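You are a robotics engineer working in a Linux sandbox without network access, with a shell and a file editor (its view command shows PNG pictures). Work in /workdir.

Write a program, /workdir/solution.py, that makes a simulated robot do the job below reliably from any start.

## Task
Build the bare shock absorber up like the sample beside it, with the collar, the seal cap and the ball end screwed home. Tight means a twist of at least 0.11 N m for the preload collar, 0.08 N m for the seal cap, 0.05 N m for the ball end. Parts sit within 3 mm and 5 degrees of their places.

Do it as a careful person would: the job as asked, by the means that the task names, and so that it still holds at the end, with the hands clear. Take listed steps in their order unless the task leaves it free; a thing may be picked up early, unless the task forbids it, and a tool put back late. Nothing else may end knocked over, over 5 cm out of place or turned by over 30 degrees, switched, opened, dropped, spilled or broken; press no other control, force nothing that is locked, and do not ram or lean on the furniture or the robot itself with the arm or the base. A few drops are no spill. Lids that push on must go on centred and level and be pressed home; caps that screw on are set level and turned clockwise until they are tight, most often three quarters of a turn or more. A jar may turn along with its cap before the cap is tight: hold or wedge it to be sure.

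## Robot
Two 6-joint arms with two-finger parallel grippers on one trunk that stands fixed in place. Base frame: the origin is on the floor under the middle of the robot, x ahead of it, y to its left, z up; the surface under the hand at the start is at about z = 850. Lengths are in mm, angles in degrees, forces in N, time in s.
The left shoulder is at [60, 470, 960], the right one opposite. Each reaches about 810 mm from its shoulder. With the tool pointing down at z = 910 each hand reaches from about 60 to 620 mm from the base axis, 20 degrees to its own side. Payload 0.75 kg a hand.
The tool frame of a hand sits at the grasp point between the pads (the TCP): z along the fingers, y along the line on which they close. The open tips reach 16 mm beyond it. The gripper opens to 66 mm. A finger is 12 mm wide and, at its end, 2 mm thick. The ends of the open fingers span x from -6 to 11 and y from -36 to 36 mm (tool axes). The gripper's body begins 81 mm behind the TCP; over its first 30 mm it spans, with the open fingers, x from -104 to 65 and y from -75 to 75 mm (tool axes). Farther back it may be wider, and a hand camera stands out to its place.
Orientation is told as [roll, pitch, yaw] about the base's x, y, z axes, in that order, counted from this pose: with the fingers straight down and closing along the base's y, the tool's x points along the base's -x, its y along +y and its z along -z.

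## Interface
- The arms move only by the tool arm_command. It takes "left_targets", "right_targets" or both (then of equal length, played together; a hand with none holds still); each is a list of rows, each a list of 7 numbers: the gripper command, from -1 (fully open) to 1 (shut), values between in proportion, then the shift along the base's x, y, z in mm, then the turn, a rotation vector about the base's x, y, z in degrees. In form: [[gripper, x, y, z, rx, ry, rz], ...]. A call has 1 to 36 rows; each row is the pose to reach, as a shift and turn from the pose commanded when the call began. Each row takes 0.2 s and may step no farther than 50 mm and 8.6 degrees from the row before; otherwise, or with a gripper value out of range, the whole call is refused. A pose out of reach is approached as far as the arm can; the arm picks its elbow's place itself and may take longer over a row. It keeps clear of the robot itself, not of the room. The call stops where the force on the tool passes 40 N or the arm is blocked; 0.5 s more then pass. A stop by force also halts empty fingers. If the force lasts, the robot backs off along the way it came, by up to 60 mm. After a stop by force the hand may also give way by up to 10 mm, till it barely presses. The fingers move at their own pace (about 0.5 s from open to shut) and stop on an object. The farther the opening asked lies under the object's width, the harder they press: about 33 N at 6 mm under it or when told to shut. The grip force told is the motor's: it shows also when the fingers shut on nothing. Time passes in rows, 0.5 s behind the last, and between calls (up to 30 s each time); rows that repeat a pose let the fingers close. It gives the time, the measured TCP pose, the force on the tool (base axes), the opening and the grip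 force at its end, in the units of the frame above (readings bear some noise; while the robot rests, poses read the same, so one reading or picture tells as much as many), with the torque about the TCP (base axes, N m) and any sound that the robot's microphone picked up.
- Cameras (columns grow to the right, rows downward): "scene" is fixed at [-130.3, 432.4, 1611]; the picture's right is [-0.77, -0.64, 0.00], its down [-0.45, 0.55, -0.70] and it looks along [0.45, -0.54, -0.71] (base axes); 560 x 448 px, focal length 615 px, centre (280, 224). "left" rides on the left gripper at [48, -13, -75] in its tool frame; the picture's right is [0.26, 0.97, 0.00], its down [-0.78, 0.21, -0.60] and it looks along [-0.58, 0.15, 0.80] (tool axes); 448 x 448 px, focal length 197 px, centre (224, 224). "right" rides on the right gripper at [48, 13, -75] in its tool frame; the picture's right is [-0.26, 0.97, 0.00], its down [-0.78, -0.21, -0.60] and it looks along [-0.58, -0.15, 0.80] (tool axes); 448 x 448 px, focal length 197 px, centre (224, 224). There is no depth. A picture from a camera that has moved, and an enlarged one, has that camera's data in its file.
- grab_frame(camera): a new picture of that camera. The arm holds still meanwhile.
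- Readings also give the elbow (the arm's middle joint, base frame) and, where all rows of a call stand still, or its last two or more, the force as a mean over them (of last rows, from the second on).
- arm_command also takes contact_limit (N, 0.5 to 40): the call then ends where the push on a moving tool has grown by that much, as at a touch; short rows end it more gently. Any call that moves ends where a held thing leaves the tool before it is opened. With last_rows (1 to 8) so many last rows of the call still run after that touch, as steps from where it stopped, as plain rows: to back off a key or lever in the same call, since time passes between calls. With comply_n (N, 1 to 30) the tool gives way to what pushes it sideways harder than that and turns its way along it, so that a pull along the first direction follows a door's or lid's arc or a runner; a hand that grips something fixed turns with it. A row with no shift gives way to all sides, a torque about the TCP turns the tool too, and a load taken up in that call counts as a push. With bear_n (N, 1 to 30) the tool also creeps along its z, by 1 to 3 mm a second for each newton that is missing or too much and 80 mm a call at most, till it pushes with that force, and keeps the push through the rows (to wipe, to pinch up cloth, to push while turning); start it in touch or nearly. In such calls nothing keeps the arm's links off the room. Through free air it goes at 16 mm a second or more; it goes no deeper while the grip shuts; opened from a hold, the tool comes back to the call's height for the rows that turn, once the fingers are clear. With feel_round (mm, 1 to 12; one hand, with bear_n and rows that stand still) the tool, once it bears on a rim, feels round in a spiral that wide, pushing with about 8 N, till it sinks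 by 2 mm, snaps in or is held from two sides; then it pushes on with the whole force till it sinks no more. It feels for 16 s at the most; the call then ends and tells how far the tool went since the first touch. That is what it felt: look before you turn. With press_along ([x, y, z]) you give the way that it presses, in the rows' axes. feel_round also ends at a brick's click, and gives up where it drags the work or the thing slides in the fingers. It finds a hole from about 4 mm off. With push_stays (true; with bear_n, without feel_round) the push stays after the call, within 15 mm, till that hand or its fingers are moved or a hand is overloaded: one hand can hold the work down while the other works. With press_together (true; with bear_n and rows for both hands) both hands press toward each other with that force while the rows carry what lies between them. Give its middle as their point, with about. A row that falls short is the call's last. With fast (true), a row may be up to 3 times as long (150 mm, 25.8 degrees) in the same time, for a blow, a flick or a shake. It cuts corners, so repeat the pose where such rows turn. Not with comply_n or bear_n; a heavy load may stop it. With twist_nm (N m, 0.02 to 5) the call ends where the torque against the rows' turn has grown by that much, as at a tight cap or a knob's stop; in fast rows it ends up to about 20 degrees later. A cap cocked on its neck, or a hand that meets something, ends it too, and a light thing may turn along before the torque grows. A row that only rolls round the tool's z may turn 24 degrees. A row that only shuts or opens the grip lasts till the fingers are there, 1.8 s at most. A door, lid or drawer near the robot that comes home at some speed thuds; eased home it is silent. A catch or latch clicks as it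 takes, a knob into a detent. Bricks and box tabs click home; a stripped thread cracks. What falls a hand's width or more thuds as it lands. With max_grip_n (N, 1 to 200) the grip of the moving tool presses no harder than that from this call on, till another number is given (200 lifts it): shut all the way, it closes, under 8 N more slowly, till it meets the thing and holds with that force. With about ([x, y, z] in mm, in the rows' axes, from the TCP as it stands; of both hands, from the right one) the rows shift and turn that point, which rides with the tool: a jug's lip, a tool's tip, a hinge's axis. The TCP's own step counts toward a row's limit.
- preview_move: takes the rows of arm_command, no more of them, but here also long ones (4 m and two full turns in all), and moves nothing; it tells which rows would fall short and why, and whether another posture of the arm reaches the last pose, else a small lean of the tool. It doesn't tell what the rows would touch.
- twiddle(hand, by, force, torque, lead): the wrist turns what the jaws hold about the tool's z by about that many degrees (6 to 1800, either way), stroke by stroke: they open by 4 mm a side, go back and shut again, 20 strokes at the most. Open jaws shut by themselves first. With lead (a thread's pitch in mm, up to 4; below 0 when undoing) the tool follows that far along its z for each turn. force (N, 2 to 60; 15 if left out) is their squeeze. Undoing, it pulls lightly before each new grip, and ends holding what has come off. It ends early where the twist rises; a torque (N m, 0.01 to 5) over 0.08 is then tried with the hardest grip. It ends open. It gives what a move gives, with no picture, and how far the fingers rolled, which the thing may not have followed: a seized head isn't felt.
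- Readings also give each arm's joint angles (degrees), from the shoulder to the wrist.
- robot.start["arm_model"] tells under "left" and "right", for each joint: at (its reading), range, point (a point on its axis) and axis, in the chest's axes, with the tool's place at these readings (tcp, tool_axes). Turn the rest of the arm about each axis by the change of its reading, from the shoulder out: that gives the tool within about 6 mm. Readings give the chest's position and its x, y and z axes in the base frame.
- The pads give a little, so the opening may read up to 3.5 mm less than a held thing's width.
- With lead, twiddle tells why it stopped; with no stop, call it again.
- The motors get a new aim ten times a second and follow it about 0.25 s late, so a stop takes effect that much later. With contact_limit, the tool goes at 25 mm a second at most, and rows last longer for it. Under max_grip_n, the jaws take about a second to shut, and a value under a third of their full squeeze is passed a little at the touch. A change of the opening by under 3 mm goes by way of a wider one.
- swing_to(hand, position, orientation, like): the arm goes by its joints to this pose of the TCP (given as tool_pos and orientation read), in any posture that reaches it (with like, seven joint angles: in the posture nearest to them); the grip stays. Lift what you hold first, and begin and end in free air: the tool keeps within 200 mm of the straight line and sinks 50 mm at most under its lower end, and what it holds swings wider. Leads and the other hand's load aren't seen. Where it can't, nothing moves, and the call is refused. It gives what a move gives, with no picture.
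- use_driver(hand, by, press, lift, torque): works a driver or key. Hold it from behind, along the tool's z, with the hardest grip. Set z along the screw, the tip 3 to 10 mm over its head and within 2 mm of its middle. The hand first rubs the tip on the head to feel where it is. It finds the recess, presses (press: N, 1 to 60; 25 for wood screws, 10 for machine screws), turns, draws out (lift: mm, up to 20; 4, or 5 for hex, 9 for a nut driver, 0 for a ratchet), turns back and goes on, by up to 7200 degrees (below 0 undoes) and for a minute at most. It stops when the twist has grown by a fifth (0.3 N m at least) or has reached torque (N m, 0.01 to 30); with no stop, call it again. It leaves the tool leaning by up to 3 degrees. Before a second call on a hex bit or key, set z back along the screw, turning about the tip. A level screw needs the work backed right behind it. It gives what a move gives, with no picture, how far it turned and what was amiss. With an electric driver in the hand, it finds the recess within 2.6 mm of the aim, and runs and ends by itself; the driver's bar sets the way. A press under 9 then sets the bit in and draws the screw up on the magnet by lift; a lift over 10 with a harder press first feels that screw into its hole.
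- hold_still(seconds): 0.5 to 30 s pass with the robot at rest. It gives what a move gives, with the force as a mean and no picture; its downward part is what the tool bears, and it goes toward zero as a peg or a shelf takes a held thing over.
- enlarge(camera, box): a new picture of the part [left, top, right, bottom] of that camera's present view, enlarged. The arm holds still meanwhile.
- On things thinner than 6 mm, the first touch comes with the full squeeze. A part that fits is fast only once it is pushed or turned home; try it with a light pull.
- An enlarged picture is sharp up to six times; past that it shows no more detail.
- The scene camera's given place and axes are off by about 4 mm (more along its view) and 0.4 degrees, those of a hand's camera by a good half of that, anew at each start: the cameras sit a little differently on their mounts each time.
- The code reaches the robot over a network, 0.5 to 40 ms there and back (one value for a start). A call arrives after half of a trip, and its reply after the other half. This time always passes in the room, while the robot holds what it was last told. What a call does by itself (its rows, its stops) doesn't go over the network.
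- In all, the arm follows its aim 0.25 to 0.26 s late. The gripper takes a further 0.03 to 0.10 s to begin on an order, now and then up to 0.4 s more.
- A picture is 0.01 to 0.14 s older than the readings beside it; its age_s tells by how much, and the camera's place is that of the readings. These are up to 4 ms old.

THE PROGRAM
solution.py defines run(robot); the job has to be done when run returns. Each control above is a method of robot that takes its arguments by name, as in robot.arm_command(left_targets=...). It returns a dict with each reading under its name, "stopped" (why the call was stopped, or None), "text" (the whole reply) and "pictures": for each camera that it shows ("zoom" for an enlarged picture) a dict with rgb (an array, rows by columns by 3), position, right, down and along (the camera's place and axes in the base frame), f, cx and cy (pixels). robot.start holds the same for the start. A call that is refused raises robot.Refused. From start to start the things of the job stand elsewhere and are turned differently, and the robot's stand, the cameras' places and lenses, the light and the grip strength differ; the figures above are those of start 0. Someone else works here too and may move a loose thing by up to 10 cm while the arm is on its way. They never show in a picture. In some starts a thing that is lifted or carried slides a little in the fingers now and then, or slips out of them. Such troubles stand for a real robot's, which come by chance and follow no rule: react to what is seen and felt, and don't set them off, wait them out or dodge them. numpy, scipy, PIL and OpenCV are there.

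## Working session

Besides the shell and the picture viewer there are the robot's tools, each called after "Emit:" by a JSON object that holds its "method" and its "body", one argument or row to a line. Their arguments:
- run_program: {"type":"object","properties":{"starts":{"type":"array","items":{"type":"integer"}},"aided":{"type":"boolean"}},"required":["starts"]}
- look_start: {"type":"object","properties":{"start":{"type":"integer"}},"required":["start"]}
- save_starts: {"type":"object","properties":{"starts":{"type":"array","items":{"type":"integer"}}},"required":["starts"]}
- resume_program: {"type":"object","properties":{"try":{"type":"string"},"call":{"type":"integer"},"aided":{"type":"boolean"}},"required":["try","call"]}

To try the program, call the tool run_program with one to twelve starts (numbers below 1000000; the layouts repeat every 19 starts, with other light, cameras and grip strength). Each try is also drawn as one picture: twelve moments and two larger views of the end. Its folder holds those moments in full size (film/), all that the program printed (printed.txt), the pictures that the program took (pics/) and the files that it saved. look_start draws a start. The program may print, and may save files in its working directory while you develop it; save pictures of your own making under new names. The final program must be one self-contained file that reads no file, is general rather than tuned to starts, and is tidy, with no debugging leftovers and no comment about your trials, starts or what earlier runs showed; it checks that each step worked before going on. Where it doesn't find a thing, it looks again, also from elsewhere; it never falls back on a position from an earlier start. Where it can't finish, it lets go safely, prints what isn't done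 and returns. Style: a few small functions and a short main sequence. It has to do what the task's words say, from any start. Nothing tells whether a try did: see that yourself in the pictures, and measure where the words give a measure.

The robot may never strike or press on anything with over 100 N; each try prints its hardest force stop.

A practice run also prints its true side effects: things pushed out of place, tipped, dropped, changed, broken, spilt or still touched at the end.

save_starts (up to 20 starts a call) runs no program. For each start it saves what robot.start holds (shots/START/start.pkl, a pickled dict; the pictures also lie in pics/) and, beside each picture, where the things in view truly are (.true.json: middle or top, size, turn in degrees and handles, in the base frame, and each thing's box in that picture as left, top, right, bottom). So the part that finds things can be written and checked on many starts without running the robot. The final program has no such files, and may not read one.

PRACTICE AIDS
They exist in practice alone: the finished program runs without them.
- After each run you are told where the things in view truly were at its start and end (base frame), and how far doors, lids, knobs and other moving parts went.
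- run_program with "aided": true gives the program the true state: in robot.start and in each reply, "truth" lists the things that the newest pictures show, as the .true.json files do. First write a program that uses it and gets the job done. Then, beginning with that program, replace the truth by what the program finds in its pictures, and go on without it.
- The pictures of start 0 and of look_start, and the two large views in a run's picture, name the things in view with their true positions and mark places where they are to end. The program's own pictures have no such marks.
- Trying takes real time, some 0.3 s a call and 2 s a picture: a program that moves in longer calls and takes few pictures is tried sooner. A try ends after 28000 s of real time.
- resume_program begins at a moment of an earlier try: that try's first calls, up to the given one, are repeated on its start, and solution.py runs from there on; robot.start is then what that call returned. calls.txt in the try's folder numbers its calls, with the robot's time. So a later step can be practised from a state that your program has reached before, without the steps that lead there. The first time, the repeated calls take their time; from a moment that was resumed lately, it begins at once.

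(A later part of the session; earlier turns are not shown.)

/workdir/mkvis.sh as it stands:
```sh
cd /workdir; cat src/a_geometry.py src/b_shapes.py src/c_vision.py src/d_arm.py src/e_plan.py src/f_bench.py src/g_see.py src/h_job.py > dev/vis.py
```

```bash
cd /workdir; bash mkvis.sh; cp dev/vis.py solution.py; cp solution.py solution_cand2.py; python3 -c "import solution"; awk 'length>124' solution.py; python3 -m pyflakes solution.py 2>&1 | head; diff solution_cand1.py solution.py
```

```text
python3.13: No module named pyflakes
7a8
> from copy import copy
193a195
>     tilts: tuple = (90,)   # at which it can lie when it has fallen over
210,213c212,214
<     @property
<     def on_side(self):
<         """Its pose when it lies along x with its middle over the origin."""
<         return pose([-self.height / 2, 0, self.radius], turn([0, 90, 0]))
---
>     def on_side(self, tilt):
>         """Its pose when it lies along x, at this tilt, with its middle over the origin."""
>         return pose(self.radius * UP, turn([0, tilt, 0])) @ pose(-self.height / 2 * UP)
281c282,283
<             ((2.7, 0), (7.09, 0), (7.2, 6.2), (5.09, 10.7), (2.68, 10.7), (2.38, 10.35)), 92.0, 7.2, sure=0.5)
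---
>             ((2.7, 0), (7.09, 0), (7.2, 6.2), (5.09, 10.7), (2.68, 10.7), (2.38, 10.35)), 92.0, 7.2,
>             sure=0.5, tilts=(90, 115))
576,578c578,581
<             if self.reading["stopped"] or abs(self.command - self.angles()).max() > 9:
<                 self.command, self.sag = self.angles(), SAG
<                 raise Trouble(self.reading["stopped"] or f"the {self.side} arm was held up")
---
>             short = "out of reach" in self.reading["text"] or abs(self.command - self.angles()).max() > 20
>             if self.reading["stopped"] or short:   # the next rows then count from where the arm has got to
>                 self.command, self.sag = self.angles() + SAG / 2, SAG
>                 raise Trouble(self.reading["stopped"] or f"the {self.side} arm fell short of its aim")
990c993,994
<     lying = [yaw @ part.on_side @ spin for yaw in spun(range(0, 360, 10)) for spin in standing[::4]]
---
>     lying = [yaw @ part.on_side(tilt) @ spin
>              for yaw, tilt, spin in product(spun(range(0, 360, 10)), part.tilts, standing[::4])]
1100a1105
>     lying = part.on_side(min(part.tilts, key=lambda tilt: abs(tilt - tilt_of(bench.loose[part]))))
1106c1111
<             hand, frame = holding(np.eye(4), yaw, grip), part.on_side @ about([part.radius, 0, 0], turn([0, -tilt, 0]))
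---
>             hand, frame = holding(np.eye(4), yaw, grip), lying @ about([part.radius, 0, 0], turn([0, -tilt, 0]))
1110a1116,1129
> def grasps(bench, arm, part):
>     return (righting_grasps if lies(bench.loose[part]) else upright_grasps)(bench, arm, part)
> 
> 
> def first_to_take(bench, part):
>     """The part itself or, if no hand gets at it, the one that stands in the way."""
>     cleared = copy(bench)
>     for other in sorted(bench.loose, key=lambda p: p is not part):
>         cleared.loose = {p: P for p, P in bench.loose.items() if p is part or p is not other}
>         if any(any(grasps(cleared, arm, part)) for arm in bench.arms):
>             return other
>     return part
> 
> 
1113c1132
<     grasps, options = righting_grasps if lies(bench.loose[part]) else upright_grasps, []
---
>     options = []
1160c1179
<         put_down(bench, arm, part)
---
>         put_down(bench, arm)
1180c1199
<     put_down(bench, arm, part)
---
>     put_down(bench, arm)
1183c1202
< def put_down(bench, arm, part):
---
> def put_down(bench, arm):
1185c1204
<     options, room = [], bench.room(part)
---
>     part, options, room = arm.held, [], bench.room(arm.held)
1190a1210
>             cost += 50 * any(lies(P) and norm(P[:3, 3] - place) < 100 for P in bench.loose.values())
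1214c1234
<         return put_down(bench, arm, part)
---
>         return put_down(bench, arm)
1253c1273
<             if holder and (failures % 4 == 3 or tilt_of(holder.spin) > 1):
---
>             if holder and (holder.held is not part or failures % 4 == 3 or tilt_of(holder.spin) > 1):
1255c1275
<                 put_down(bench, holder, part)
---
>                 put_down(bench, holder)
1259c1279
<                 take(bench, part)
---
>                 take(bench, first_to_take(bench, part))
1395c1415
<                 put_down(bench, arm, arm.held)
---
>                 put_down(bench, arm)
```

Emit:
{"method": "run_program", "body": {
  "starts": [6000,6001,6002,6003,6004,6005,6006,6007,6008,6009,6010,6011]
}}

```text
start 6000: the program ran to its end; ended at 845 s after 622 calls; force stops 0; side effects: none; picture: runs/048_start6000/film.png
truly, at the start (base frame, mm): bump stop middle [298.0, -103.0, 855.0], turned 63.0 degrees; spacer ring middle [251.0, -198.0, 854.0], turned 88.0 degrees; shock spring middle [397.0, -178.0, 882.0], turned -12.0 degrees; spring cup middle [390.0, -250.0, 856.0], turned 83.0 degrees; preload collar middle [385.0, -333.0, 854.0], turned 157.0 degrees; seal cap middle [327.0, -352.0, 856.0], turned 68.0 degrees; ball end middle [252.0, -324.0, 864.0], turned -86.0 degrees; truing lever middle [576.0, -347.0, 1005.0], turned to -0.0 degrees (shut 0.0, open 28.0); pack C connector middle [506.0, 339.0, 879.0], turned to -0.0 degrees (shut 0.0, open 40.0); battery pack middle [506.0, 353.0, 869.0], turned -90.0 degrees; truer arbor middle [583.0, -370.0, 920.0], turned to -0.0 degrees (shut 0.0, open 360.0); pack D connector middle [606.0, 339.0, 879.0], turned to -0.0 degrees (shut 0.0, open 40.0); battery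 pack middle [606.0, 353.0, 869.0], turned -90.0 degrees; hex driver middle [439.0, 717.0, 859.0], turned 1.0 degrees; sanding block middle [540.0, -565.0, 865.0], turned 0.0 degrees; tyre truer middle [600.0, -370.0, 910.0], turned -90.0 degrees
truly, at the end (base frame, mm): bump stop middle [325.0, -270.0, 947.0], turned 50.0 degrees; spacer ring middle [325.0, -270.0, 897.0], turned -3.0 degrees; shock spring middle [324.0, -270.0, 933.0], turned -103.0 degrees; spring cup middle [325.0, -270.0, 968.0], turned 75.0 degrees; preload collar middle [325.0, -270.0, 888.0], turned 46.0 degrees; seal cap middle [325.0, -270.0, 936.0], turned 42.0 degrees; ball end middle [325.0, -270.0, 988.0], turned 157.0 degrees; truing lever middle [576.0, -347.0, 1005.0], turned to -0.0 degrees (shut 0.0, open 28.0); pack C connector middle [506.0, 339.0, 879.0], turned to -0.0 degrees (shut 0.0, open 40.0); battery pack middle [506.0, 353.0, 869.0], turned -90.0 degrees; truer arbor middle [583.0, -370.0, 920.0], turned to -0.0 degrees (shut 0.0, open 360.0); hex driver middle [439.0, 717.0, 859.0], turned 1.0 degrees; pliers handle middle [239.0, 742.0, 858.0], turned to 0.0 degrees (shut 0.0, open 32.0); sanding block middle [540.0, -565.0, 865.0], turned 0.0 degrees; pliers middle [246.0, 773.0, 857.0], turned -153.0 degrees; tyre truer middle [600.0, -370.0, 910.0], turned -90.0 degrees
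truly, parts that move: truing lever turns from 0 (shut) to 28 (open) degrees: -0 at the start, -0 to -0 on the way, -0 at the end; pack C connector turns from 0 (shut) to 40 (open) degrees: -0 at the start, -0 to -0 on the way, -0 at the end; truer arbor turns from 0 (shut) to 360 (open) degrees: -0 at the start, -0 to -0 on the way, -0 at the end; pack D connector turns from 0 (shut) to 40 (open) degrees: -0 at the start, -0 to -0 on the way, -0 at the end; steering wheel turns from 0 (shut) to 35 (open) degrees: 0 at the start, 0 to 0 on the way, 0 at the end; pliers handle turns from 0 (shut) to 32 (open) degrees: 0 at the start, 0 to 0 on the way, 0 at the end; steering trim knob turns from -90 (shut) to 90 (open) degrees: -0 at the start, -0 to -0 on the way, -0 at the end; transmitter power switch slides from 0 (shut) to 8 (open) mm: 0 at the start, 0 to 0 on the way, 0 at the end
The preload collar is screwed home with 0.26 N m.
The seal cap is screwed home with 0.17 N m.
The ball end is screwed home with 0.13 N m.
The shock absorber is built.

start 6001: the program ran to its end; ended at 1221 s after 824 calls; force stops 0; side effects: none; picture: runs/048_start6001/film.png
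truly, at the start (base frame, mm): bump stop middle [290.0, 71.0, 855.0], turned 8.0 degrees; spacer ring middle [425.0, 304.0, 854.0], turned -8.0 degrees; shock spring middle [360.0, -146.0, 882.0], turned 12.0 degrees; spring cup middle [493.0, -44.0, 856.0], turned 166.0 degrees; preload collar middle [444.0, -99.0, 854.0], turned 136.0 degrees; seal cap middle [455.0, 99.0, 856.0], turned -82.0 degrees; ball end middle [317.0, -214.0, 864.0], turned -86.0 degrees; steering wheel middle [566.0, 156.0, 1002.0], turned to 0.0 degrees (shut 0.0, open 35.0); steering trim knob middle [607.0, 168.0, 1043.0], turned to -0.0 degrees (shut -90.0, open 90.0); truing lever middle [626.0, -97.0, 1005.0], turned to -0.0 degrees (shut 0.0, open 28.0); yellow-ringed spare front wheel middle [560.0, 50.0, 867.0], turned -90.0 degrees; transmitter power switch middle [607.0, 217.0, 1042.0], slid to 0.0 (shut 0.0, open 8.0); sanding block middle [590.0, -315.0, 865.0], turned 0.0 degrees; radio transmitter middle [610.0, 182.0, 966.0], turned -90.0 degrees; truer arbor middle [633.0, -120.0, 920.0], turned to -0.0 degrees (shut 0.0, open 360.0); tyre truer middle [650.0, -120.0, 910.0], turned -90.0 degrees
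truly, at the end (base frame, mm): bump stop middle [375.0, -20.0, 947.0], turned -8.0 degrees; spacer ring middle [375.0, -19.0, 897.0], turned -22.0 degrees; shock spring middle [375.0, -20.0, 933.0], turned 11.0 degrees; spring cup middle [375.0, -20.0, 968.0], turned -81.0 degrees; preload collar middle [375.0, -20.0, 888.0], turned 108.0 degrees; seal cap middle [375.0, -20.0, 936.0], turned -48.0 degrees; ball end middle [375.0, -20.0, 988.0], turned 161.0 degrees; pack C connector middle [556.0, 589.0, 879.0], turned to -0.0 degrees (shut 0.0, open 40.0); charging lead plug middle [565.0, 477.0, 853.0], turned 0.0 degrees; battery pack middle [556.0, 603.0, 869.0], turned -90.0 degrees; transmitter power switch middle [607.0, 217.0, 1042.0], slid to 0.0 (shut 0.0, open 8.0)
truly, parts that move: steering wheel turns from 0 (shut) to 35 (open) degrees: 0 at the start, 0 to 0 on the way, 0 at the end; steering trim knob turns from -90 (shut) to 90 (open) degrees: -0 at the start, -0 to -0 on the way, -0 at the end; truing lever turns from 0 (shut) to 28 (open) degrees: -0 at the start, -0 to -0 on the way, -0 at the end; transmitter power switch slides from 0 (shut) to 8 (open) mm: 0 at the start, 0 to 0 on the way, 0 at the end; truer arbor turns from 0 (shut) to 360 (open) degrees: -0 at the start, -0 to -0 on the way, -0 at the end; pack C connector turns from 0 (shut) to 40 (open) degrees: -0 at the start, -0 to -0 on the way, -0 at the end; truer switch slides from 0 (shut) to 12 (open) mm: 0 at the start, 0 to 0 on the way, 0 at the end; throttle trigger turns from 0 (shut) to 24 (open) degrees: -0 at the start, -0 to -0 on the way, -0 at the end
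The preload collar is screwed home with 0.20 N m.
The seal cap is screwed home with 0.27 N m.
Trying again: the bump stop does not show under the hand.
The ball end is screwed home with 0.15 N m.
The shock absorber is built.

start 6002: the program ran to its end; ended at 1245 s after 830 calls; force stops 0; side effects: none; picture: runs/048_start6002/film.png
truly, at the start (base frame, mm): bump stop middle [301.0, -17.0, 855.0], turned 10.0 degrees; spacer ring middle [319.0, 224.0, 854.0], turned 50.0 degrees; shock spring middle [449.0, -94.0, 882.0], turned 95.0 degrees; spring cup middle [306.0, 326.0, 856.0], turned -15.0 degrees; preload collar middle [397.0, -159.0, 854.0], turned -66.0 degrees; seal cap middle [476.0, 92.0, 856.0], turned -174.0 degrees; ball end middle [296.0, -135.0, 864.0], turned -165.0 degrees; pack C connector middle [556.0, 589.0, 879.0], turned to -0.0 degrees (shut 0.0, open 40.0); charging lead plug middle [565.0, 477.0, 853.0], turned 0.0 degrees; battery pack middle [556.0, 603.0, 869.0], turned -90.0 degrees; transmitter power switch middle [607.0, 217.0, 1042.0], slid to 0.0 (shut 0.0, open 8.0); red charging lead middle [623.0, 385.0, 853.0]; black charging lead middle [626.0, 392.0, 854.0]; truing lever middle [626.0, -97.0, 1005.0], turned to -0.0 degrees (shut 0.0, open 28.0); pack D connector middle [656.0, 589.0, 879.0], turned to -0.0 degrees (shut 0.0, open 40.0); steering wheel middle [566.0, 156.0, 1002.0], turned to 0.0 degrees (shut 0.0, open 35.0)
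truly, at the end (base frame, mm): bump stop middle [375.0, -20.0, 947.0], turned -161.0 degrees; spacer ring middle [375.0, -20.0, 897.0], turned 38.0 degrees; shock spring middle [375.0, -19.0, 933.0], turned -142.0 degrees; spring cup middle [375.0, -20.0, 968.0], turned -50.0 degrees; preload collar middle [375.0, -20.0, 888.0], turned -57.0 degrees; seal cap middle [375.0, -20.0, 936.0], turned -158.0 degrees; ball end middle [375.0, -20.0, 988.0], turned 88.0 degrees; pack C connector middle [556.0, 589.0, 879.0], turned to -0.0 degrees (shut 0.0, open 40.0); charging lead plug middle [565.0, 477.0, 853.0], turned 0.0 degrees; transmitter power switch middle [607.0, 217.0, 1042.0], slid to 0.0 (shut 0.0, open 8.0); battery pack middle [556.0, 603.0, 869.0], turned -90.0 degrees; steering wheel middle [566.0, 156.0, 1002.0], turned to 0.0 degrees (shut 0.0, open 35.0)
truly, parts that move: pack C connector turns from 0 (shut) to 40 (open) degrees: -0 at the start, -0 to -0 on the way, -0 at the end; transmitter power switch slides from 0 (shut) to 8 (open) mm: 0 at the start, 0 to 0 on the way, 0 at the end; truing lever turns from 0 (shut) to 28 (open) degrees: -0 at the start, -0 to -0 on the way, -0 at the end; pack D connector turns from 0 (shut) to 40 (open) degrees: -0 at the start, -0 to -0 on the way, -0 at the end; steering wheel turns from 0 (shut) to 35 (open) degrees: 0 at the start, 0 to 0 on the way, 0 at the end; truer arbor turns from 0 (shut) to 360 (open) degrees: -0 at the start, -0 to -0 on the way, -0 at the end; truer switch slides from 0 (shut) to 12 (open) mm: 0 at the start, 0 to 0 on the way, 0 at the end; steering trim knob turns from -90 (shut) to 90 (open) degrees: -0 at the start, -0 to -0 on the way, -0 at the end
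The preload collar is screwed home with 0.25 N m.
Trying again: the seal cap does not show under the hand.
The seal cap is screwed home with 0.22 N m.
Trying again: the bump stop has tilted between the fingers.
Trying again: the bump stop has tilted between the fingers.
Trying again: the shock spring does not go down.
Trying again: the shock spring does not go down.
The ball end is screwed home with 0.13 N m.
The shock absorber is built.

start 6003: the program ran to its end; ended at 912 s after 660 calls; force stops 0; side effects: none; picture: runs/048_start6003/film.png
truly, at the start (base frame, mm): bump stop middle [459.0, 240.0, 855.0], turned -88.0 degrees; spacer ring middle [310.0, 289.0, 854.0], turned -135.0 degrees; shock spring middle [428.0, -94.0, 882.0], turned -179.0 degrees; spring cup middle [501.0, 126.0, 856.0], turned 90.0 degrees; preload collar middle [480.0, -56.0, 854.0], turned -84.0 degrees; seal cap middle [349.0, 350.0, 856.0], turned 126.0 degrees; ball end middle [330.0, 28.0, 864.0], turned 68.0 degrees; steering wheel middle [566.0, 306.0, 1002.0], turned to 0.0 degrees (shut 0.0, open 35.0); truing lever middle [626.0, 53.0, 1005.0], turned to -0.0 degrees (shut 0.0, open 28.0); yellow-ringed spare front wheel middle [560.0, 200.0, 867.0], turned -90.0 degrees; steering trim knob middle [607.0, 318.0, 1043.0], turned to -0.0 degrees (shut -90.0, open 90.0); truer switch middle [594.0, 104.0, 890.0], slid to 0.0 (shut 0.0, open 12.0); sanding block middle [590.0, -165.0, 865.0], turned 0.0 degrees; transmitter power switch middle [607.0, 367.0, 1042.0], slid to 0.0 (shut 0.0, open 8.0); truer arbor middle [633.0, 30.0, 920.0], turned to -0.0 degrees (shut 0.0, open 360.0); radio transmitter middle [610.0, 332.0, 966.0], turned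 -90.0 degrees
truly, at the end (base frame, mm): bump stop middle [375.0, 130.0, 947.0], turned -6.0 degrees; spacer ring middle [375.0, 130.0, 897.0], turned 174.0 degrees; shock spring middle [375.0, 131.0, 933.0], turned -151.0 degrees; spring cup middle [375.0, 130.0, 968.0], turned -172.0 degrees; preload collar middle [375.0, 130.0, 888.0], turned 147.0 degrees; seal cap middle [375.0, 130.0, 936.0], turned 81.0 degrees; ball end middle [375.0, 130.0, 988.0], turned -16.0 degrees; transmitter power switch middle [607.0, 367.0, 1042.0], slid to 0.0 (shut 0.0, open 8.0); steering wheel middle [566.0, 306.0, 1002.0], turned to 0.0 degrees (shut 0.0, open 35.0); steering trim knob middle [607.0, 318.0, 1043.0], turned to -0.0 degrees (shut -90.0, open 90.0); radio transmitter middle [610.0, 332.0, 966.0], turned -90.0 degrees
truly, parts that move: steering wheel turns from 0 (shut) to 35 (open) degrees: 0 at the start, 0 to 0 on the way, 0 at the end; truing lever turns from 0 (shut) to 28 (open) degrees: -0 at the start, -0 to -0 on the way, -0 at the end; steering trim knob turns from -90 (shut) to 90 (open) degrees: -0 at the start, -0 to -0 on the way, -0 at the end; truer switch slides from 0 (shut) to 12 (open) mm: 0 at the start, 0 to 0 on the way, 0 at the end; transmitter power switch slides from 0 (shut) to 8 (open) mm: 0 at the start, 0 to 0 on the way, 0 at the end; truer arbor turns from 0 (shut) to 360 (open) degrees: -0 at the start, -0 to -0 on the way, -0 at the end; throttle trigger turns from 0 (shut) to 24 (open) degrees: -0 at the start, -0 to -0 on the way, -0 at the end
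The preload collar is screwed home with 0.34 N m.
The seal cap is screwed home with 0.17 N m.
The ball end is screwed home with 0.15 N m.
The shock absorber is built.

start 6004: the program ran to its end; ended at 976 s after 705 calls; force stops 0; side effects: none; picture: runs/048_start6004/film.png
truly, at the start (base frame, mm): bump stop middle [318.0, 212.0, 855.0], turned -156.0 degrees; spacer ring middle [440.0, -35.0, 854.0], turned -117.0 degrees; shock spring middle [343.0, -65.0, 882.0], turned 111.0 degrees; spring cup middle [265.0, 91.0, 856.0], turned 45.0 degrees; preload collar middle [333.0, -165.0, 854.0], turned -164.0 degrees; seal cap middle [371.0, 226.0, 856.0], turned -62.0 degrees; ball end middle [236.0, 40.0, 864.0], turned -93.0 degrees; steering wheel middle [516.0, 206.0, 1002.0], turned to 0.0 degrees (shut 0.0, open 35.0); steering trim knob middle [557.0, 218.0, 1043.0], turned to -0.0 degrees (shut -90.0, open 90.0); transmitter power switch middle [557.0, 267.0, 1042.0], slid to 0.0 (shut 0.0, open 8.0); radio transmitter middle [560.0, 232.0, 966.0], turned -90.0 degrees; truing lever middle [575.0, -47.0, 1005.0], turned to -0.0 degrees (shut 0.0, open 28.0); yellow-ringed spare front wheel middle [510.0, 100.0, 867.0], turned -90.0 degrees; truer arbor middle [583.0, -70.0, 920.0], turned to -0.0 degrees (shut 0.0, open 360.0); sanding block middle [540.0, -265.0, 865.0], turned 0.0 degrees; tyre truer middle [600.0, -70.0, 910.0], turned -90.0 degrees
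truly, at the end (base frame, mm): bump stop middle [325.0, 30.0, 947.0], turned 94.0 degrees; spacer ring middle [325.0, 30.0, 897.0], turned 21.0 degrees; shock spring middle [325.0, 30.0, 933.0], turned 118.0 degrees; spring cup middle [325.0, 30.0, 968.0], turned 73.0 degrees; preload collar middle [325.0, 30.0, 888.0], turned -152.0 degrees; seal cap middle [325.0, 30.0, 936.0], turned -53.0 degrees; ball end middle [325.0, 30.0, 988.0], turned -112.0 degrees; transmitter power switch middle [557.0, 267.0, 1042.0], slid to 0.0 (shut 0.0, open 8.0); steering wheel middle [516.0, 206.0, 1002.0], turned to 0.0 degrees (shut 0.0, open 35.0); steering trim knob middle [557.0, 218.0, 1043.0], turned to -0.0 degrees (shut -90.0, open 90.0); pack C connector middle [506.0, 639.0, 879.0], turned to -0.0 degrees (shut 0.0, open 40.0); battery pack middle [507.0, 653.0, 869.0], turned -90.0 degrees; radio transmitter middle [560.0, 232.0, 966.0], turned -90.0 degrees; red charging lead middle [573.0, 435.0, 853.0]; black charging lead middle [576.0, 442.0, 854.0]; sanding block middle [540.0, -265.0, 865.0], turned 0.0 degrees
truly, parts that move: steering wheel turns from 0 (shut) to 35 (open) degrees: 0 at the start, 0 to 0 on the way, 0 at the end; steering trim knob turns from -90 (shut) to 90 (open) degrees: -0 at the start, -0 to -0 on the way, -0 at the end; transmitter power switch slides from 0 (shut) to 8 (open) mm: 0 at the start, 0 to 0 on the way, 0 at the end; truing lever turns from 0 (shut) to 28 (open) degrees: -0 at the start, -0 to -0 on the way, -0 at the end; truer arbor turns from 0 (shut) to 360 (open) degrees: -0 at the start, -0 to -0 on the way, -0 at the end; pack C connector turns from 0 (shut) to 40 (open) degrees: -0 at the start, -0 to -0 on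 the way, -0 at the end; throttle trigger turns from 0 (shut) to 24 (open) degrees: -0 at the start, -0 to -0 on the way, -0 at the end; truer switch slides from 0 (shut) to 12 (open) mm: 0 at the start, 0 to 0 on the way, 0 at the end
The preload collar is screwed home with 0.25 N m.
The seal cap is screwed home with 0.26 N m.
Trying again: the spring cup does not go down.
The ball end is screwed home with 0.12 N m.
The shock absorber is built.

start 6005: the program ran to its end; ended at 910 s after 697 calls; force stops 0; side effects: none; picture: runs/048_start6005/film.png
truly, at the start (base frame, mm): bump stop middle [261.0, -11.0, 855.0], turned 86.0 degrees; spacer ring middle [408.0, 206.0, 854.0], turned -52.0 degrees; shock spring middle [387.0, 80.0, 882.0], turned -138.0 degrees; spring cup middle [405.0, 414.0, 856.0], turned 103.0 degrees; preload collar middle [446.0, 13.0, 854.0], turned 142.0 degrees; seal cap middle [267.0, 276.0, 856.0], turned -91.0 degrees; ball end middle [311.0, 53.0, 864.0], turned -110.0 degrees; steering wheel middle [516.0, 306.0, 1002.0], turned to 0.0 degrees (shut 0.0, open 35.0); steering trim knob middle [557.0, 318.0, 1043.0], turned to -0.0 degrees (shut -90.0, open 90.0); truing lever middle [576.0, 53.0, 1005.0], turned to -0.0 degrees (shut 0.0, open 28.0); yellow-ringed spare front wheel middle [510.0, 200.0, 867.0], turned -90.0 degrees; transmitter power switch middle [557.0, 367.0, 1042.0], slid to 0.0 (shut 0.0, open 8.0); truer switch middle [544.0, 104.0, 890.0], slid to 0.0 (shut 0.0, open 12.0); radio transmitter middle [560.0, 332.0, 966.0], turned -90.0 degrees; truer arbor middle [583.0, 30.0, 920.0], turned to -0.0 degrees (shut 0.0, open 360.0); sanding block middle [540.0, -165.0, 865.0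], turned 0.0 degrees
truly, at the end (base frame, mm): bump stop middle [325.0, 130.0, 947.0], turned 106.0 degrees; spacer ring middle [325.0, 130.0, 897.0], turned -45.0 degrees; shock spring middle [325.0, 130.0, 933.0], turned -112.0 degrees; spring cup middle [325.0, 130.0, 968.0], turned 138.0 degrees; preload collar middle [325.0, 130.0, 888.0], turned -88.0 degrees; seal cap middle [325.0, 130.0, 936.0], turned 29.0 degrees; ball end middle [325.0, 130.0, 988.0], turned -169.0 degrees; transmitter power switch middle [557.0, 367.0, 1042.0], slid to 0.0 (shut 0.0, open 8.0); steering wheel middle [516.0, 306.0, 1002.0], turned to 0.0 degrees (shut 0.0, open 35.0); steering trim knob middle [557.0, 318.0, 1043.0], turned to -0.0 degrees (shut -90.0, open 90.0); radio transmitter middle [560.0, 332.0, 966.0], turned -90.0 degrees; red charging lead middle [573.0, 535.0, 853.0]; black charging lead middle [576.0, 542.0, 854.0]
truly, parts that move: steering wheel turns from 0 (shut) to 35 (open) degrees: 0 at the start, 0 to 0 on the way, 0 at the end; steering trim knob turns from -90 (shut) to 90 (open) degrees: -0 at the start, -0 to -0 on the way, -0 at the end; truing lever turns from 0 (shut) to 28 (open) degrees: -0 at the start, -0 to -0 on the way, -0 at the end; transmitter power switch slides from 0 (shut) to 8 (open) mm: 0 at the start, 0 to 0 on the way, 0 at the end; truer switch slides from 0 (shut) to 12 (open) mm: 0 at the start, 0 to 0 on the way, 0 at the end; truer arbor turns from 0 (shut) to 360 (open) degrees: -0 at the start, -0 to -0 on the way, -0 at the end
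The preload collar is screwed home with 0.27 N m.
The seal cap is screwed home with 0.20 N m.
The ball end is screwed home with 0.12 N m.
The shock absorber is built.

start 6006: the program ran to its end; ended at 1047 s after 458 calls; force stops 0; side effects: sh spring on the floor; picture: runs/048_start6006/film.png
truly, at the start (base frame, mm): bump stop middle [258.0, -80.0, 855.0], turned 163.0 degrees; spacer ring middle [257.0, 258.0, 854.0], turned 47.0 degrees; shock spring middle [430.0, 165.0, 882.0], turned -54.0 degrees; spring cup middle [347.0, 25.0, 856.0], turned -132.0 degrees; preload collar middle [346.0, -62.0, 854.0], turned -23.0 degrees; seal cap middle [350.0, 365.0, 856.0], turned 43.0 degrees; ball end middle [227.0, -26.0, 864.0], turned -144.0 degrees; steering wheel middle [516.0, 306.0, 1002.0], turned to 0.0 degrees (shut 0.0, open 35.0); steering trim knob middle [557.0, 318.0, 1043.0], turned to -0.0 degrees (shut -90.0, open 90.0); transmitter power switch middle [557.0, 367.0, 1042.0], slid to 0.0 (shut 0.0, open 8.0); truing lever middle [576.0, 53.0, 1005.0], turned to -0.0 degrees (shut 0.0, open 28.0); yellow-ringed spare front wheel middle [510.0, 200.0, 867.0], turned -90.0 degrees; radio transmitter middle [560.0, 332.0, 966.0], turned -90.0 degrees; sanding block middle [540.0, -165.0, 865.0], turned 0.0 degrees; truer arbor middle [583.0, 30.0, 920.0], turned to -0.0 degrees (shut 0.0, open 360.0); tyre truer middle [600.0, 30.0, 910.0], turned -90.0 degrees
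truly, at the end (base frame, mm): bump stop middle [325.0, 130.0, 947.0], turned 126.0 degrees; spacer ring middle [325.0, 130.0, 897.0], turned -23.0 degrees; shock spring middle [186.0, -339.0, 13.0], turned 2.0 degrees; spring cup middle [347.0, 25.0, 856.0], turned -132.0 degrees; preload collar middle [325.0, 130.0, 889.0], turned -13.0 degrees; seal cap middle [325.0, 130.0, 936.0], turned 42.0 degrees; ball end middle [227.0, -26.0, 864.0], turned -144.0 degrees; transmitter power switch middle [557.0, 367.0, 1042.0], slid to 0.0 (shut 0.0, open 8.0); steering wheel middle [516.0, 306.0, 1002.0], turned to 0.0 degrees (shut 0.0, open 35.0); steering trim knob middle [557.0, 318.0, 1043.0], turned to -0.0 degrees (shut -90.0, open 90.0); radio transmitter middle [560.0, 332.0, 966.0], turned -90.0 degrees; pack C connector middle [506.0, 739.0, 879.0], turned to -0.0 degrees (shut 0.0, open 40.0)
truly, parts that move: steering wheel turns from 0 (shut) to 35 (open) degrees: 0 at the start, 0 to 0 on the way, 0 at the end; steering trim knob turns from -90 (shut) to 90 (open) degrees: -0 at the start, -0 to -0 on the way, -0 at the end; transmitter power switch slides from 0 (shut) to 8 (open) mm: 0 at the start, 0 to 0 on the way, 0 at the end; truing lever turns from 0 (shut) to 28 (open) degrees: -0 at the start, -0 to -0 on the way, -0 at the end; truer arbor turns from 0 (shut) to 360 (open) degrees: -0 at the start, -0 to -0 on the way, -0 at the end; truer switch slides from 0 (shut) to 12 (open) mm: 0 at the start, 0 to 0 on the way, 0 at the end; pack C connector turns from 0 (shut) to 40 (open) degrees: -0 at the start, -0 to -0 on the way, -0 at the end; throttle trigger turns from 0 (shut) to 24 (open) degrees: -0 at the start, -0 to -0 on the way, -0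 at the end
The preload collar is screwed home with 0.30 N m.
The seal cap is screwed home with 0.31 N m.
Trying again: stopped in row 10 (left hand): the held thing left the tool; the commanded pose is now the measured one.
Stopped: the shock spring could not be put on. Not done: shock spring, spring cup, ball end.

start 6007: the program ran to its end; ended at 922 s after 678 calls; force stops 0; side effects: none; picture: runs/048_start6007/film.png
truly, at the start (base frame, mm): bump stop middle [292.0, -98.0, 855.0], turned 8.0 degrees; spacer ring middle [373.0, 448.0, 854.0], turned -94.0 degrees; shock spring middle [250.0, 54.0, 882.0], turned 121.0 degrees; spring cup middle [299.0, 343.0, 856.0], turned -17.0 degrees; preload collar middle [400.0, 158.0, 854.0], turned -31.0 degrees; seal cap middle [381.0, 309.0, 856.0], turned 131.0 degrees; ball end middle [409.0, -56.0, 864.0], turned -71.0 degrees; steering wheel middle [516.0, 306.0, 1002.0], turned to 0.0 degrees (shut 0.0, open 35.0); steering trim knob middle [557.0, 318.0, 1043.0], turned to -0.0 degrees (shut -90.0, open 90.0); transmitter power switch middle [557.0, 367.0, 1042.0], slid to 0.0 (shut 0.0, open 8.0); yellow-ringed spare front wheel middle [510.0, 200.0, 867.0], turned -90.0 degrees; truing lever middle [576.0, 53.0, 1005.0], turned to -0.0 degrees (shut 0.0, open 28.0); radio transmitter middle [560.0, 332.0, 966.0], turned -90.0 degrees; truer arbor middle [583.0, 30.0, 920.0], turned to -0.0 degrees (shut 0.0, open 360.0); sanding block middle [540.0, -165.0, 865.0], turned 0.0 degrees; tyre truer middle [600.0, 30.0, 910.0], turned -90.0 degrees
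truly, at the end (base frame, mm): bump stop middle [325.0, 130.0, 947.0], turned 30.0 degrees; spacer ring middle [325.0, 130.0, 897.0], turned -16.0 degrees; shock spring middle [325.0, 130.0, 933.0], turned 126.0 degrees; spring cup middle [325.0, 130.0, 968.0], turned -44.0 degrees; preload collar middle [325.0, 130.0, 888.0], turned 89.0 degrees; seal cap middle [325.0, 130.0, 936.0], turned -109.0 degrees; ball end middle [325.0, 130.0, 988.0], turned -17.0 degrees; transmitter power switch middle [557.0, 367.0, 1042.0], slid to 0.0 (shut 0.0, open 8.0); steering wheel middle [516.0, 306.0, 1002.0], turned to 0.0 degrees (shut 0.0, open 35.0); steering trim knob middle [557.0, 318.0, 1043.0], turned to -0.0 degrees (shut -90.0, open 90.0); radio transmitter middle [560.0, 332.0, 966.0], turned -90.0 degrees; red charging lead middle [573.0, 535.0, 853.0]; black charging lead middle [576.0, 542.0, 854.0]
truly, parts that move: steering wheel turns from 0 (shut) to 35 (open) degrees: 0 at the start, 0 to 0 on the way, 0 at the end; steering trim knob turns from -90 (shut) to 90 (open) degrees: -0 at the start, -0 to -0 on the way, -0 at the end; transmitter power switch slides from 0 (shut) to 8 (open) mm: 0 at the start, 0 to 0 on the way, 0 at the end; truing lever turns from 0 (shut) to 28 (open) degrees: -0 at the start, -0 to -0 on the way, -0 at the end; truer arbor turns from 0 (shut) to 360 (open) degrees: -0 at the start, -0 to -0 on the way, -0 at the end; truer switch slides from 0 (shut) to 12 (open) mm: 0 at the start, 0 to 0 on the way, 0 at the end; throttle trigger turns from 0 (shut) to 24 (open) degrees: -0 at the start, -0 to -0 on the way, -0 at the end
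The preload collar is screwed home with 0.25 N m.
The seal cap is screwed home with 0.19 N m.
The ball end is screwed home with 0.11 N m.
The shock absorber is built.

start 6008: the program ran to its end; ended at 882 s after 653 calls; force stops 0; side effects: none; picture: runs/048_start6008/film.png
truly, at the start (base frame, mm): bump stop middle [404.0, 86.0, 855.0], turned -111.0 degrees; spacer ring middle [320.0, 29.0, 854.0], turned -171.0 degrees; shock spring middle [308.0, -33.0, 882.0], turned 98.0 degrees; spring cup middle [409.0, 239.0, 856.0], turned 109.0 degrees; preload collar middle [454.0, 24.0, 854.0], turned 99.0 degrees; seal cap middle [453.0, 115.0, 856.0], turned -36.0 degrees; ball end middle [345.0, -75.0, 864.0], turned -67.0 degrees; steering wheel middle [516.0, 306.0, 1002.0], turned to 0.0 degrees (shut 0.0, open 35.0); steering trim knob middle [557.0, 318.0, 1043.0], turned to -0.0 degrees (shut -90.0, open 90.0); truing lever middle [576.0, 53.0, 1005.0], turned to -0.0 degrees (shut 0.0, open 28.0); transmitter power switch middle [557.0, 367.0, 1042.0], slid to 0.0 (shut 0.0, open 8.0); yellow-ringed spare front wheel middle [510.0, 200.0, 867.0], turned -90.0 degrees; radio transmitter middle [560.0, 332.0, 966.0], turned -90.0 degrees; truer switch middle [544.0, 104.0, 890.0], slid to 0.0 (shut 0.0, open 12.0); truer arbor middle [583.0, 30.0, 920.0], turned to -0.0 degrees (shut 0.0, open 360.0); sanding block middle [540.0, -165.0, 865.0], turned 0.0 degrees
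truly, at the end (base frame, mm): bump stop middle [325.0, 130.0, 947.0], turned -103.0 degrees; spacer ring middle [325.0, 130.0, 897.0], turned -130.0 degrees; shock spring middle [325.0, 130.0, 933.0], turned 117.0 degrees; spring cup middle [325.0, 130.0, 968.0], turned 177.0 degrees; preload collar middle [325.0, 130.0, 888.0], turned -129.0 degrees; seal cap middle [325.0, 130.0, 936.0], turned 64.0 degrees; ball end middle [325.0, 130.0, 988.0], turned 4.0 degrees; transmitter power switch middle [557.0, 367.0, 1042.0], slid to 0.0 (shut 0.0, open 8.0); steering wheel middle [516.0, 306.0, 1002.0], turned to 0.0 degrees (shut 0.0, open 35.0); steering trim knob middle [557.0, 318.0, 1043.0], turned to -0.0 degrees (shut -90.0, open 90.0); radio transmitter middle [560.0, 332.0, 966.0], turned -90.0 degrees; red charging lead middle [573.0, 535.0, 853.0]; black charging lead middle [576.0, 542.0, 854.0]; yellow-ringed spare front wheel middle [510.0, 200.0, 867.0], turned -90.0 degrees
truly, parts that move: steering wheel turns from 0 (shut) to 35 (open) degrees: 0 at the start, 0 to 0 on the way, 0 at the end; steering trim knob turns from -90 (shut) to 90 (open) degrees: -0 at the start, -0 to -0 on the way, -0 at the end; truing lever turns from 0 (shut) to 28 (open) degrees: -0 at the start, -0 to -0 on the way, -0 at the end; transmitter power switch slides from 0 (shut) to 8 (open) mm: 0 at the start, 0 to 0 on the way, 0 at the end; truer switch slides from 0 (shut) to 12 (open) mm: 0 at the start, 0 to 0 on the way, 0 at the end; truer arbor turns from 0 (shut) to 360 (open) degrees: -0 at the start, -0 to -0 on the way, -0 at the end; pack C connector turns from 0 (shut) to 40 (open) degrees: -0 at the start, -0 to -0 on the way, -0 at the end
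The preload collar is screwed home with 0.26 N m.
The seal cap is screwed home with 0.24 N m.
The ball end is screwed home with 0.14 N m.
The shock absorber is built.

start 6009: the program ran to its end; ended at 1267 s after 880 calls; force stops 0; side effects: none; picture: runs/048_start6009/film.png
truly, at the start (base frame, mm): bump stop middle [370.0, 137.0, 855.0], turned 58.0 degrees; spacer ring middle [515.0, 176.0, 854.0], turned -62.0 degrees; shock spring middle [461.0, -78.0, 882.0], turned -45.0 degrees; spring cup middle [358.0, 342.0, 856.0], turned 78.0 degrees; preload collar middle [553.0, 18.0, 854.0], turned 127.0 degrees; seal cap middle [505.0, 222.0, 856.0], turned -178.0 degrees; ball end middle [349.0, 15.0, 864.0], turned -39.0 degrees; steering wheel middle [616.0, 206.0, 1002.0], turned to 0.0 degrees (shut 0.0, open 35.0); steering trim knob middle [657.0, 218.0, 1043.0], turned to -0.0 degrees (shut -90.0, open 90.0); transmitter power switch middle [657.0, 267.0, 1042.0], slid to 0.0 (shut 0.0, open 8.0); radio transmitter middle [660.0, 232.0, 966.0], turned -90.0 degrees; yellow-ringed spare front wheel middle [610.0, 100.0, 867.0], turned -90.0 degrees; truing lever middle [675.0, -47.0, 1005.0], turned to -0.0 degrees (shut 0.0, open 28.0); truer switch middle [644.0, 4.0, 890.0], slid to 0.0 (shut 0.0, open 12.0)
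truly, at the end (base frame, mm): bump stop middle [425.0, 30.0, 947.0], turned 58.0 degrees; spacer ring middle [425.0, 30.0, 897.0], turned -24.0 degrees; shock spring middle [425.0, 30.0, 933.0], turned -41.0 degrees; spring cup middle [425.0, 30.0, 968.0], turned 23.0 degrees; seal cap middle [425.0, 30.0, 936.0], turned -162.0 degrees; ball end middle [425.0, 30.0, 988.0], turned -147.0 degrees
truly, parts that move: steering wheel turns from 0 (shut) to 35 (open) degrees: 0 at the start, 0 to 0 on the way, 0 at the end; steering trim knob turns from -90 (shut) to 90 (open) degrees: -0 at the start, -0 to -0 on the way, -0 at the end; transmitter power switch slides from 0 (shut) to 8 (open) mm: 0 at the start, 0 to 0 on the way, 0 at the end; truing lever turns from 0 (shut) to 28 (open) degrees: -0 at the start, -0 to -0 on the way, -0 at the end; truer switch slides from 0 (shut) to 12 (open) mm: 0 at the start, 0 to 0 on the way, 0 at the end; truer arbor turns from 0 (shut) to 360 (open) degrees: -0 at the start, -0 to -0 on the way, -0 at the end; pack C connector turns from 0 (shut) to 40 (open) degrees: -0 at the start, -0 to -0 on the way, -0 at the end; throttle trigger turns from 0 (shut) to 24 (open) degrees: -0 at the start, -0 to -0 on the way, -0 at the end
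The preload collar is screwed home with 0.23 N m.
The seal cap is screwed home with 0.23 N m.
The ball end is screwed home with 0.13 N m.
The shock absorber is built.

start 6010: the program ran to its end; ended at 884 s after 629 calls; force stops 0; side effects: none; picture: runs/048_start6010/film.png
truly, at the start (base frame, mm): bump stop middle [436.0, 125.0, 855.0], turned -42.0 degrees; spacer ring middle [373.0, 342.0, 854.0], turned 124.0 degrees; shock spring middle [423.0, -44.0, 882.0], turned 5.0 degrees; spring cup middle [429.0, 381.0, 856.0], turned 45.0 degrees; preload collar middle [314.0, 42.0, 854.0], turned 111.0 degrees; seal cap middle [446.0, 70.0, 856.0], turned 50.0 degrees; ball end middle [250.0, 98.0, 864.0], turned -26.0 degrees; steering wheel middle [516.0, 306.0, 1002.0], turned to 0.0 degrees (shut 0.0, open 35.0); steering trim knob middle [557.0, 318.0, 1043.0], turned to -0.0 degrees (shut -90.0, open 90.0); transmitter power switch middle [557.0, 367.0, 1042.0], slid to 0.0 (shut 0.0, open 8.0); yellow-ringed spare front wheel middle [510.0, 200.0, 867.0], turned -90.0 degrees; truing lever middle [576.0, 53.0, 1005.0], turned to -0.0 degrees (shut 0.0, open 28.0); radio transmitter middle [560.0, 332.0, 966.0], turned -90.0 degrees; truer switch middle [544.0, 104.0, 890.0], slid to 0.0 (shut 0.0, open 12.0); sanding block middle [540.0, -165.0, 865.0], turned 0.0 degrees; truer arbor middle [583.0, 30.0, 920.0], turned to -0.0 degrees (shut 0.0, open 360.0)
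truly, at the end (base frame, mm): bump stop middle [325.0, 130.0, 947.0], turned 34.0 degrees; spacer ring middle [325.0, 130.0, 897.0], turned 4.0 degrees; shock spring middle [325.0, 130.0, 933.0], turned 160.0 degrees; spring cup middle [325.0, 130.0, 968.0], turned 161.0 degrees; preload collar middle [325.0, 130.0, 888.0], turned 115.0 degrees; seal cap middle [325.0, 130.0, 936.0], turned -179.0 degrees; ball end middle [325.0, 130.0, 988.0], turned -63.0 degrees; transmitter power switch middle [557.0, 367.0, 1042.0], slid to 0.0 (shut 0.0, open 8.0); steering wheel middle [516.0, 306.0, 1002.0], turned to 0.0 degrees (shut 0.0, open 35.0); steering trim knob middle [557.0, 318.0, 1043.0], turned to -0.0 degrees (shut -90.0, open 90.0); radio transmitter middle [560.0, 332.0, 966.0], turned -90.0 degrees
truly, parts that move: steering wheel turns from 0 (shut) to 35 (open) degrees: 0 at the start, 0 to 0 on the way, 0 at the end; steering trim knob turns from -90 (shut) to 90 (open) degrees: -0 at the start, -0 to -0 on the way, -0 at the end; transmitter power switch slides from 0 (shut) to 8 (open) mm: 0 at the start, 0 to 0 on the way, 0 at the end; truing lever turns from 0 (shut) to 28 (open) degrees: -0 at the start, -0 to -0 on the way, -0 at the end; truer switch slides from 0 (shut) to 12 (open) mm: 0 at the start, 0 to 0 on the way, 0 at the end; truer arbor turns from 0 (shut) to 360 (open) degrees: -0 at the start, -0 to -0 on the way, -0 at the end; throttle trigger turns from 0 (shut) to 24 (open) degrees: -0 at the start, -0 to -0 on the way, -0 at the end
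The preload collar is screwed home with 0.30 N m.
The seal cap is screwed home with 0.29 N m.
The ball end is screwed home with 0.13 N m.
The shock absorber is built.

start 6011: the program ran to its end; ended at 968 s after 673 calls; force stops 0; side effects: none; picture: runs/048_start6011/film.png
truly, at the start (base frame, mm): bump stop middle [468.0, -220.0, 855.0], turned -133.0 degrees; spacer ring middle [360.0, 100.0, 854.0], turned -63.0 degrees; shock spring middle [431.0, -125.0, 882.0], turned -87.0 degrees; spring cup middle [398.0, 155.0, 856.0], turned 29.0 degrees; preload collar middle [477.0, -111.0, 854.0], turned -180.0 degrees; seal cap middle [447.0, -52.0, 856.0], turned 46.0 degrees; ball end middle [315.0, -40.0, 864.0], turned 161.0 degrees; truing lever middle [625.0, -197.0, 1005.0], turned to -0.0 degrees (shut 0.0, open 28.0); pack C connector middle [556.0, 489.0, 879.0], turned to -0.0 degrees (shut 0.0, open 40.0); battery pack middle [557.0, 503.0, 869.0], turned -90.0 degrees; steering wheel middle [566.0, 56.0, 1002.0], turned to 0.0 degrees (shut 0.0, open 35.0); truer switch middle [594.0, -146.0, 890.0], slid to 0.0 (shut 0.0, open 12.0); truer arbor middle [633.0, -220.0, 920.0], turned to -0.0 degrees (shut 0.0, open 360.0); charging lead plug middle [565.0, 377.0, 853.0], turned 0.0 degrees; yellow-ringed spare front wheel middle [560.0, -50.0, 867.0], turned -90.0 degrees; steering trim knob middle [607.0, 68.0, 1043.0], turned to -0.0 degrees (shut -90.0, open 90.0)
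truly, at the end (base frame, mm): bump stop middle [375.0, -120.0, 947.0], turned 96.0 degrees; spacer ring middle [375.0, -120.0, 897.0], turned -60.0 degrees; shock spring middle [375.0, -120.0, 933.0], turned 149.0 degrees; spring cup middle [375.0, -120.0, 968.0], turned -54.0 degrees; preload collar middle [375.0, -120.0, 888.0], turned 60.0 degrees; seal cap middle [375.0, -120.0, 936.0], turned -103.0 degrees; ball end middle [375.0, -120.0, 988.0], turned -44.0 degrees; pack C connector middle [556.0, 489.0, 879.0], turned to -0.0 degrees (shut 0.0, open 40.0); battery pack middle [557.0, 503.0, 869.0], turned -90.0 degrees; charging lead plug middle [565.0, 377.0, 853.0], turned 0.0 degrees; sanding block middle [590.0, -415.0, 865.0], turned 0.0 degrees
truly, parts that move: truing lever turns from 0 (shut) to 28 (open) degrees: -0 at the start, -0 to -0 on the way, -0 at the end; pack C connector turns from 0 (shut) to 40 (open) degrees: -0 at the start, -0 to -0 on the way, -0 at the end; steering wheel turns from 0 (shut) to 35 (open) degrees: 0 at the start, 0 to 0 on the way, 0 at the end; truer switch slides from 0 (shut) to 12 (open) mm: 0 at the start, 0 to 0 on the way, 0 at the end; truer arbor turns from 0 (shut) to 360 (open) degrees: -0 at the start, -0 to -0 on the way, -0 at the end; steering trim knob turns from -90 (shut) to 90 (open) degrees: -0 at the start, -0 to -0 on the way, -0 at the end; transmitter power switch slides from 0 (shut) to 8 (open) mm: 0 at the start, 0 to 0 on the way, 0 at the end; throttle trigger turns from 0 (shut) to 24 (open) degrees: -0 at the start, -0 to -0 on the way, -0 at the end
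The preload collar is screwed home with 0.31 N m.
The seal cap is screwed home with 0.18 N m.
The ball end is screwed home with 0.12 N m.
The shock absorber is built.
```

```bash
cd /workdir; d=runs/048_start6006; ls $d $d/film | tr '\n' ' '; echo; tail -90 $d/calls.txt | cut -c1-100 | paste - - - ; ls $d/pics | grep png | tail -45 | tr '\n' ' '
```

```text
runs/048_start6006: calls.txt film film.png pics printed.txt solution.py  runs/048_start6006/film: 00_0s.png 01_42s.png 02_86s.png 03_109s.png 04_153s.png 05_217s.png 06_298s.png 07_418s.png 08_573s.png 09_728s.png 10_910s.png 11_1047s.png 
369 518.0 s arm_command	370 519.0 s arm_command	371 521.3 s arm_command
372 522.2 s arm_command	373 525.8 s arm_command	374 525.9 s enlarge
375 526.6 s enlarge	376 526.9 s enlarge	377 528.6 s arm_command
378 528.6 s enlarge	379 529.0 s enlarge	380 530.2 s arm_command
381 531.2 s arm_command	382 532.1 s arm_command	383 533.1 s arm_command
384 534.8 s arm_command	385 536.6 s arm_command	386 538.5 s arm_command
387 540.3 s arm_command	388 541.7 s arm_command	389 544.1 s arm_command
390 545.2 s arm_command	391 545.2 s enlarge	392 546.2 s enlarge
393 548.9 s arm_command	394 549.8 s arm_command	395 549.9 s enlarge
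396 553.2 s enlarge	397 556.6 s enlarge	398 558.3 s enlarge
399 566.9 s arm_command	400 568.2 s arm_command	401 568.2 s enlarge
402 572.1 s arm_command	403 573.0 s arm_command	404 574.0 s arm_command
405 574.9 s arm_command	406 575.8 s arm_command	407 578.0 s arm_command
408 578.9 s arm_command	409 581.5 s arm_command	410 582.5 s arm_command
411 588.5 s arm_command	412 589.8 s arm_command	413 589.9 s enlarge
414 591.2 s enlarge	415 599.1 s arm_command	416 599.1 s enlarge
417 629.7 s arm_command	418 633.3 s arm_command	419 633.4 s enlarge
420 666.9 s arm_command	421 669.9 s arm_command	422 669.9 s enlarge
423 701.6 s arm_command	424 701.6 s enlarge	425 727.7 s arm_command
426 731.5 s arm_command	427 731.6 s enlarge	428 759.5 s arm_command
429 762.5 s arm_command	430 762.5 s enlarge	431 792.3 s arm_command
432 795.5 s arm_command	433 795.5 s enlarge	434 828.1 s arm_command
435 830.6 s arm_command	436 830.6 s enlarge	437 859.5 s arm_command
438 859.5 s enlarge	439 885.1 s arm_command	440 885.2 s enlarge
441 910.4 s arm_command	442 913.6 s arm_command	443 913.6 s enlarge
444 946.8 s arm_command	445 948.3 s arm_command	446 948.3 s enlarge
447 976.6 s arm_command	448 976.6 s enlarge	449 1003.5 s arm_command
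450 1007.2 s arm_command	451 1007.3 s enlarge	452 1036.5 s arm_command
453 1039.8 s arm_command	454 1040.8 s arm_command	455 1040.8 s enlarge
456 1041.7 s enlarge	457 1045.7 s arm_command	458 1047.0 s arm_command
269_zoom.png 270_zoom.png 272_zoom.png 274_zoom.png 275_zoom.png 284_zoom.png 285_zoom.png 288_zoom.png 399_zoom.png 400_zoom.png 403_zoom.png 404_zoom.png 405_zoom.png 406_zoom.png 410_zoom.png 417_zoom.png 418_zoom.png 419_zoom.png 421_zoom.png 422_zoom.png 435_zoom.png 436_zoom.png 439_zoom.png 440_zoom.png 441_zoom.png 442_zoom.png 445_zoom.png 458_zoom.png 459_zoom.png 461_zoom.png 465_zoom.png 469_zoom.png 471_zoom.png 475_zoom.png 478_zoom.png 482_zoom.png 485_zoom.png 488_zoom.png 490_zoom.png 494_zoom.png 497_zoom.png 500_zoom.png 503_zoom.png 508_zoom.png 509_zoom.png 
```

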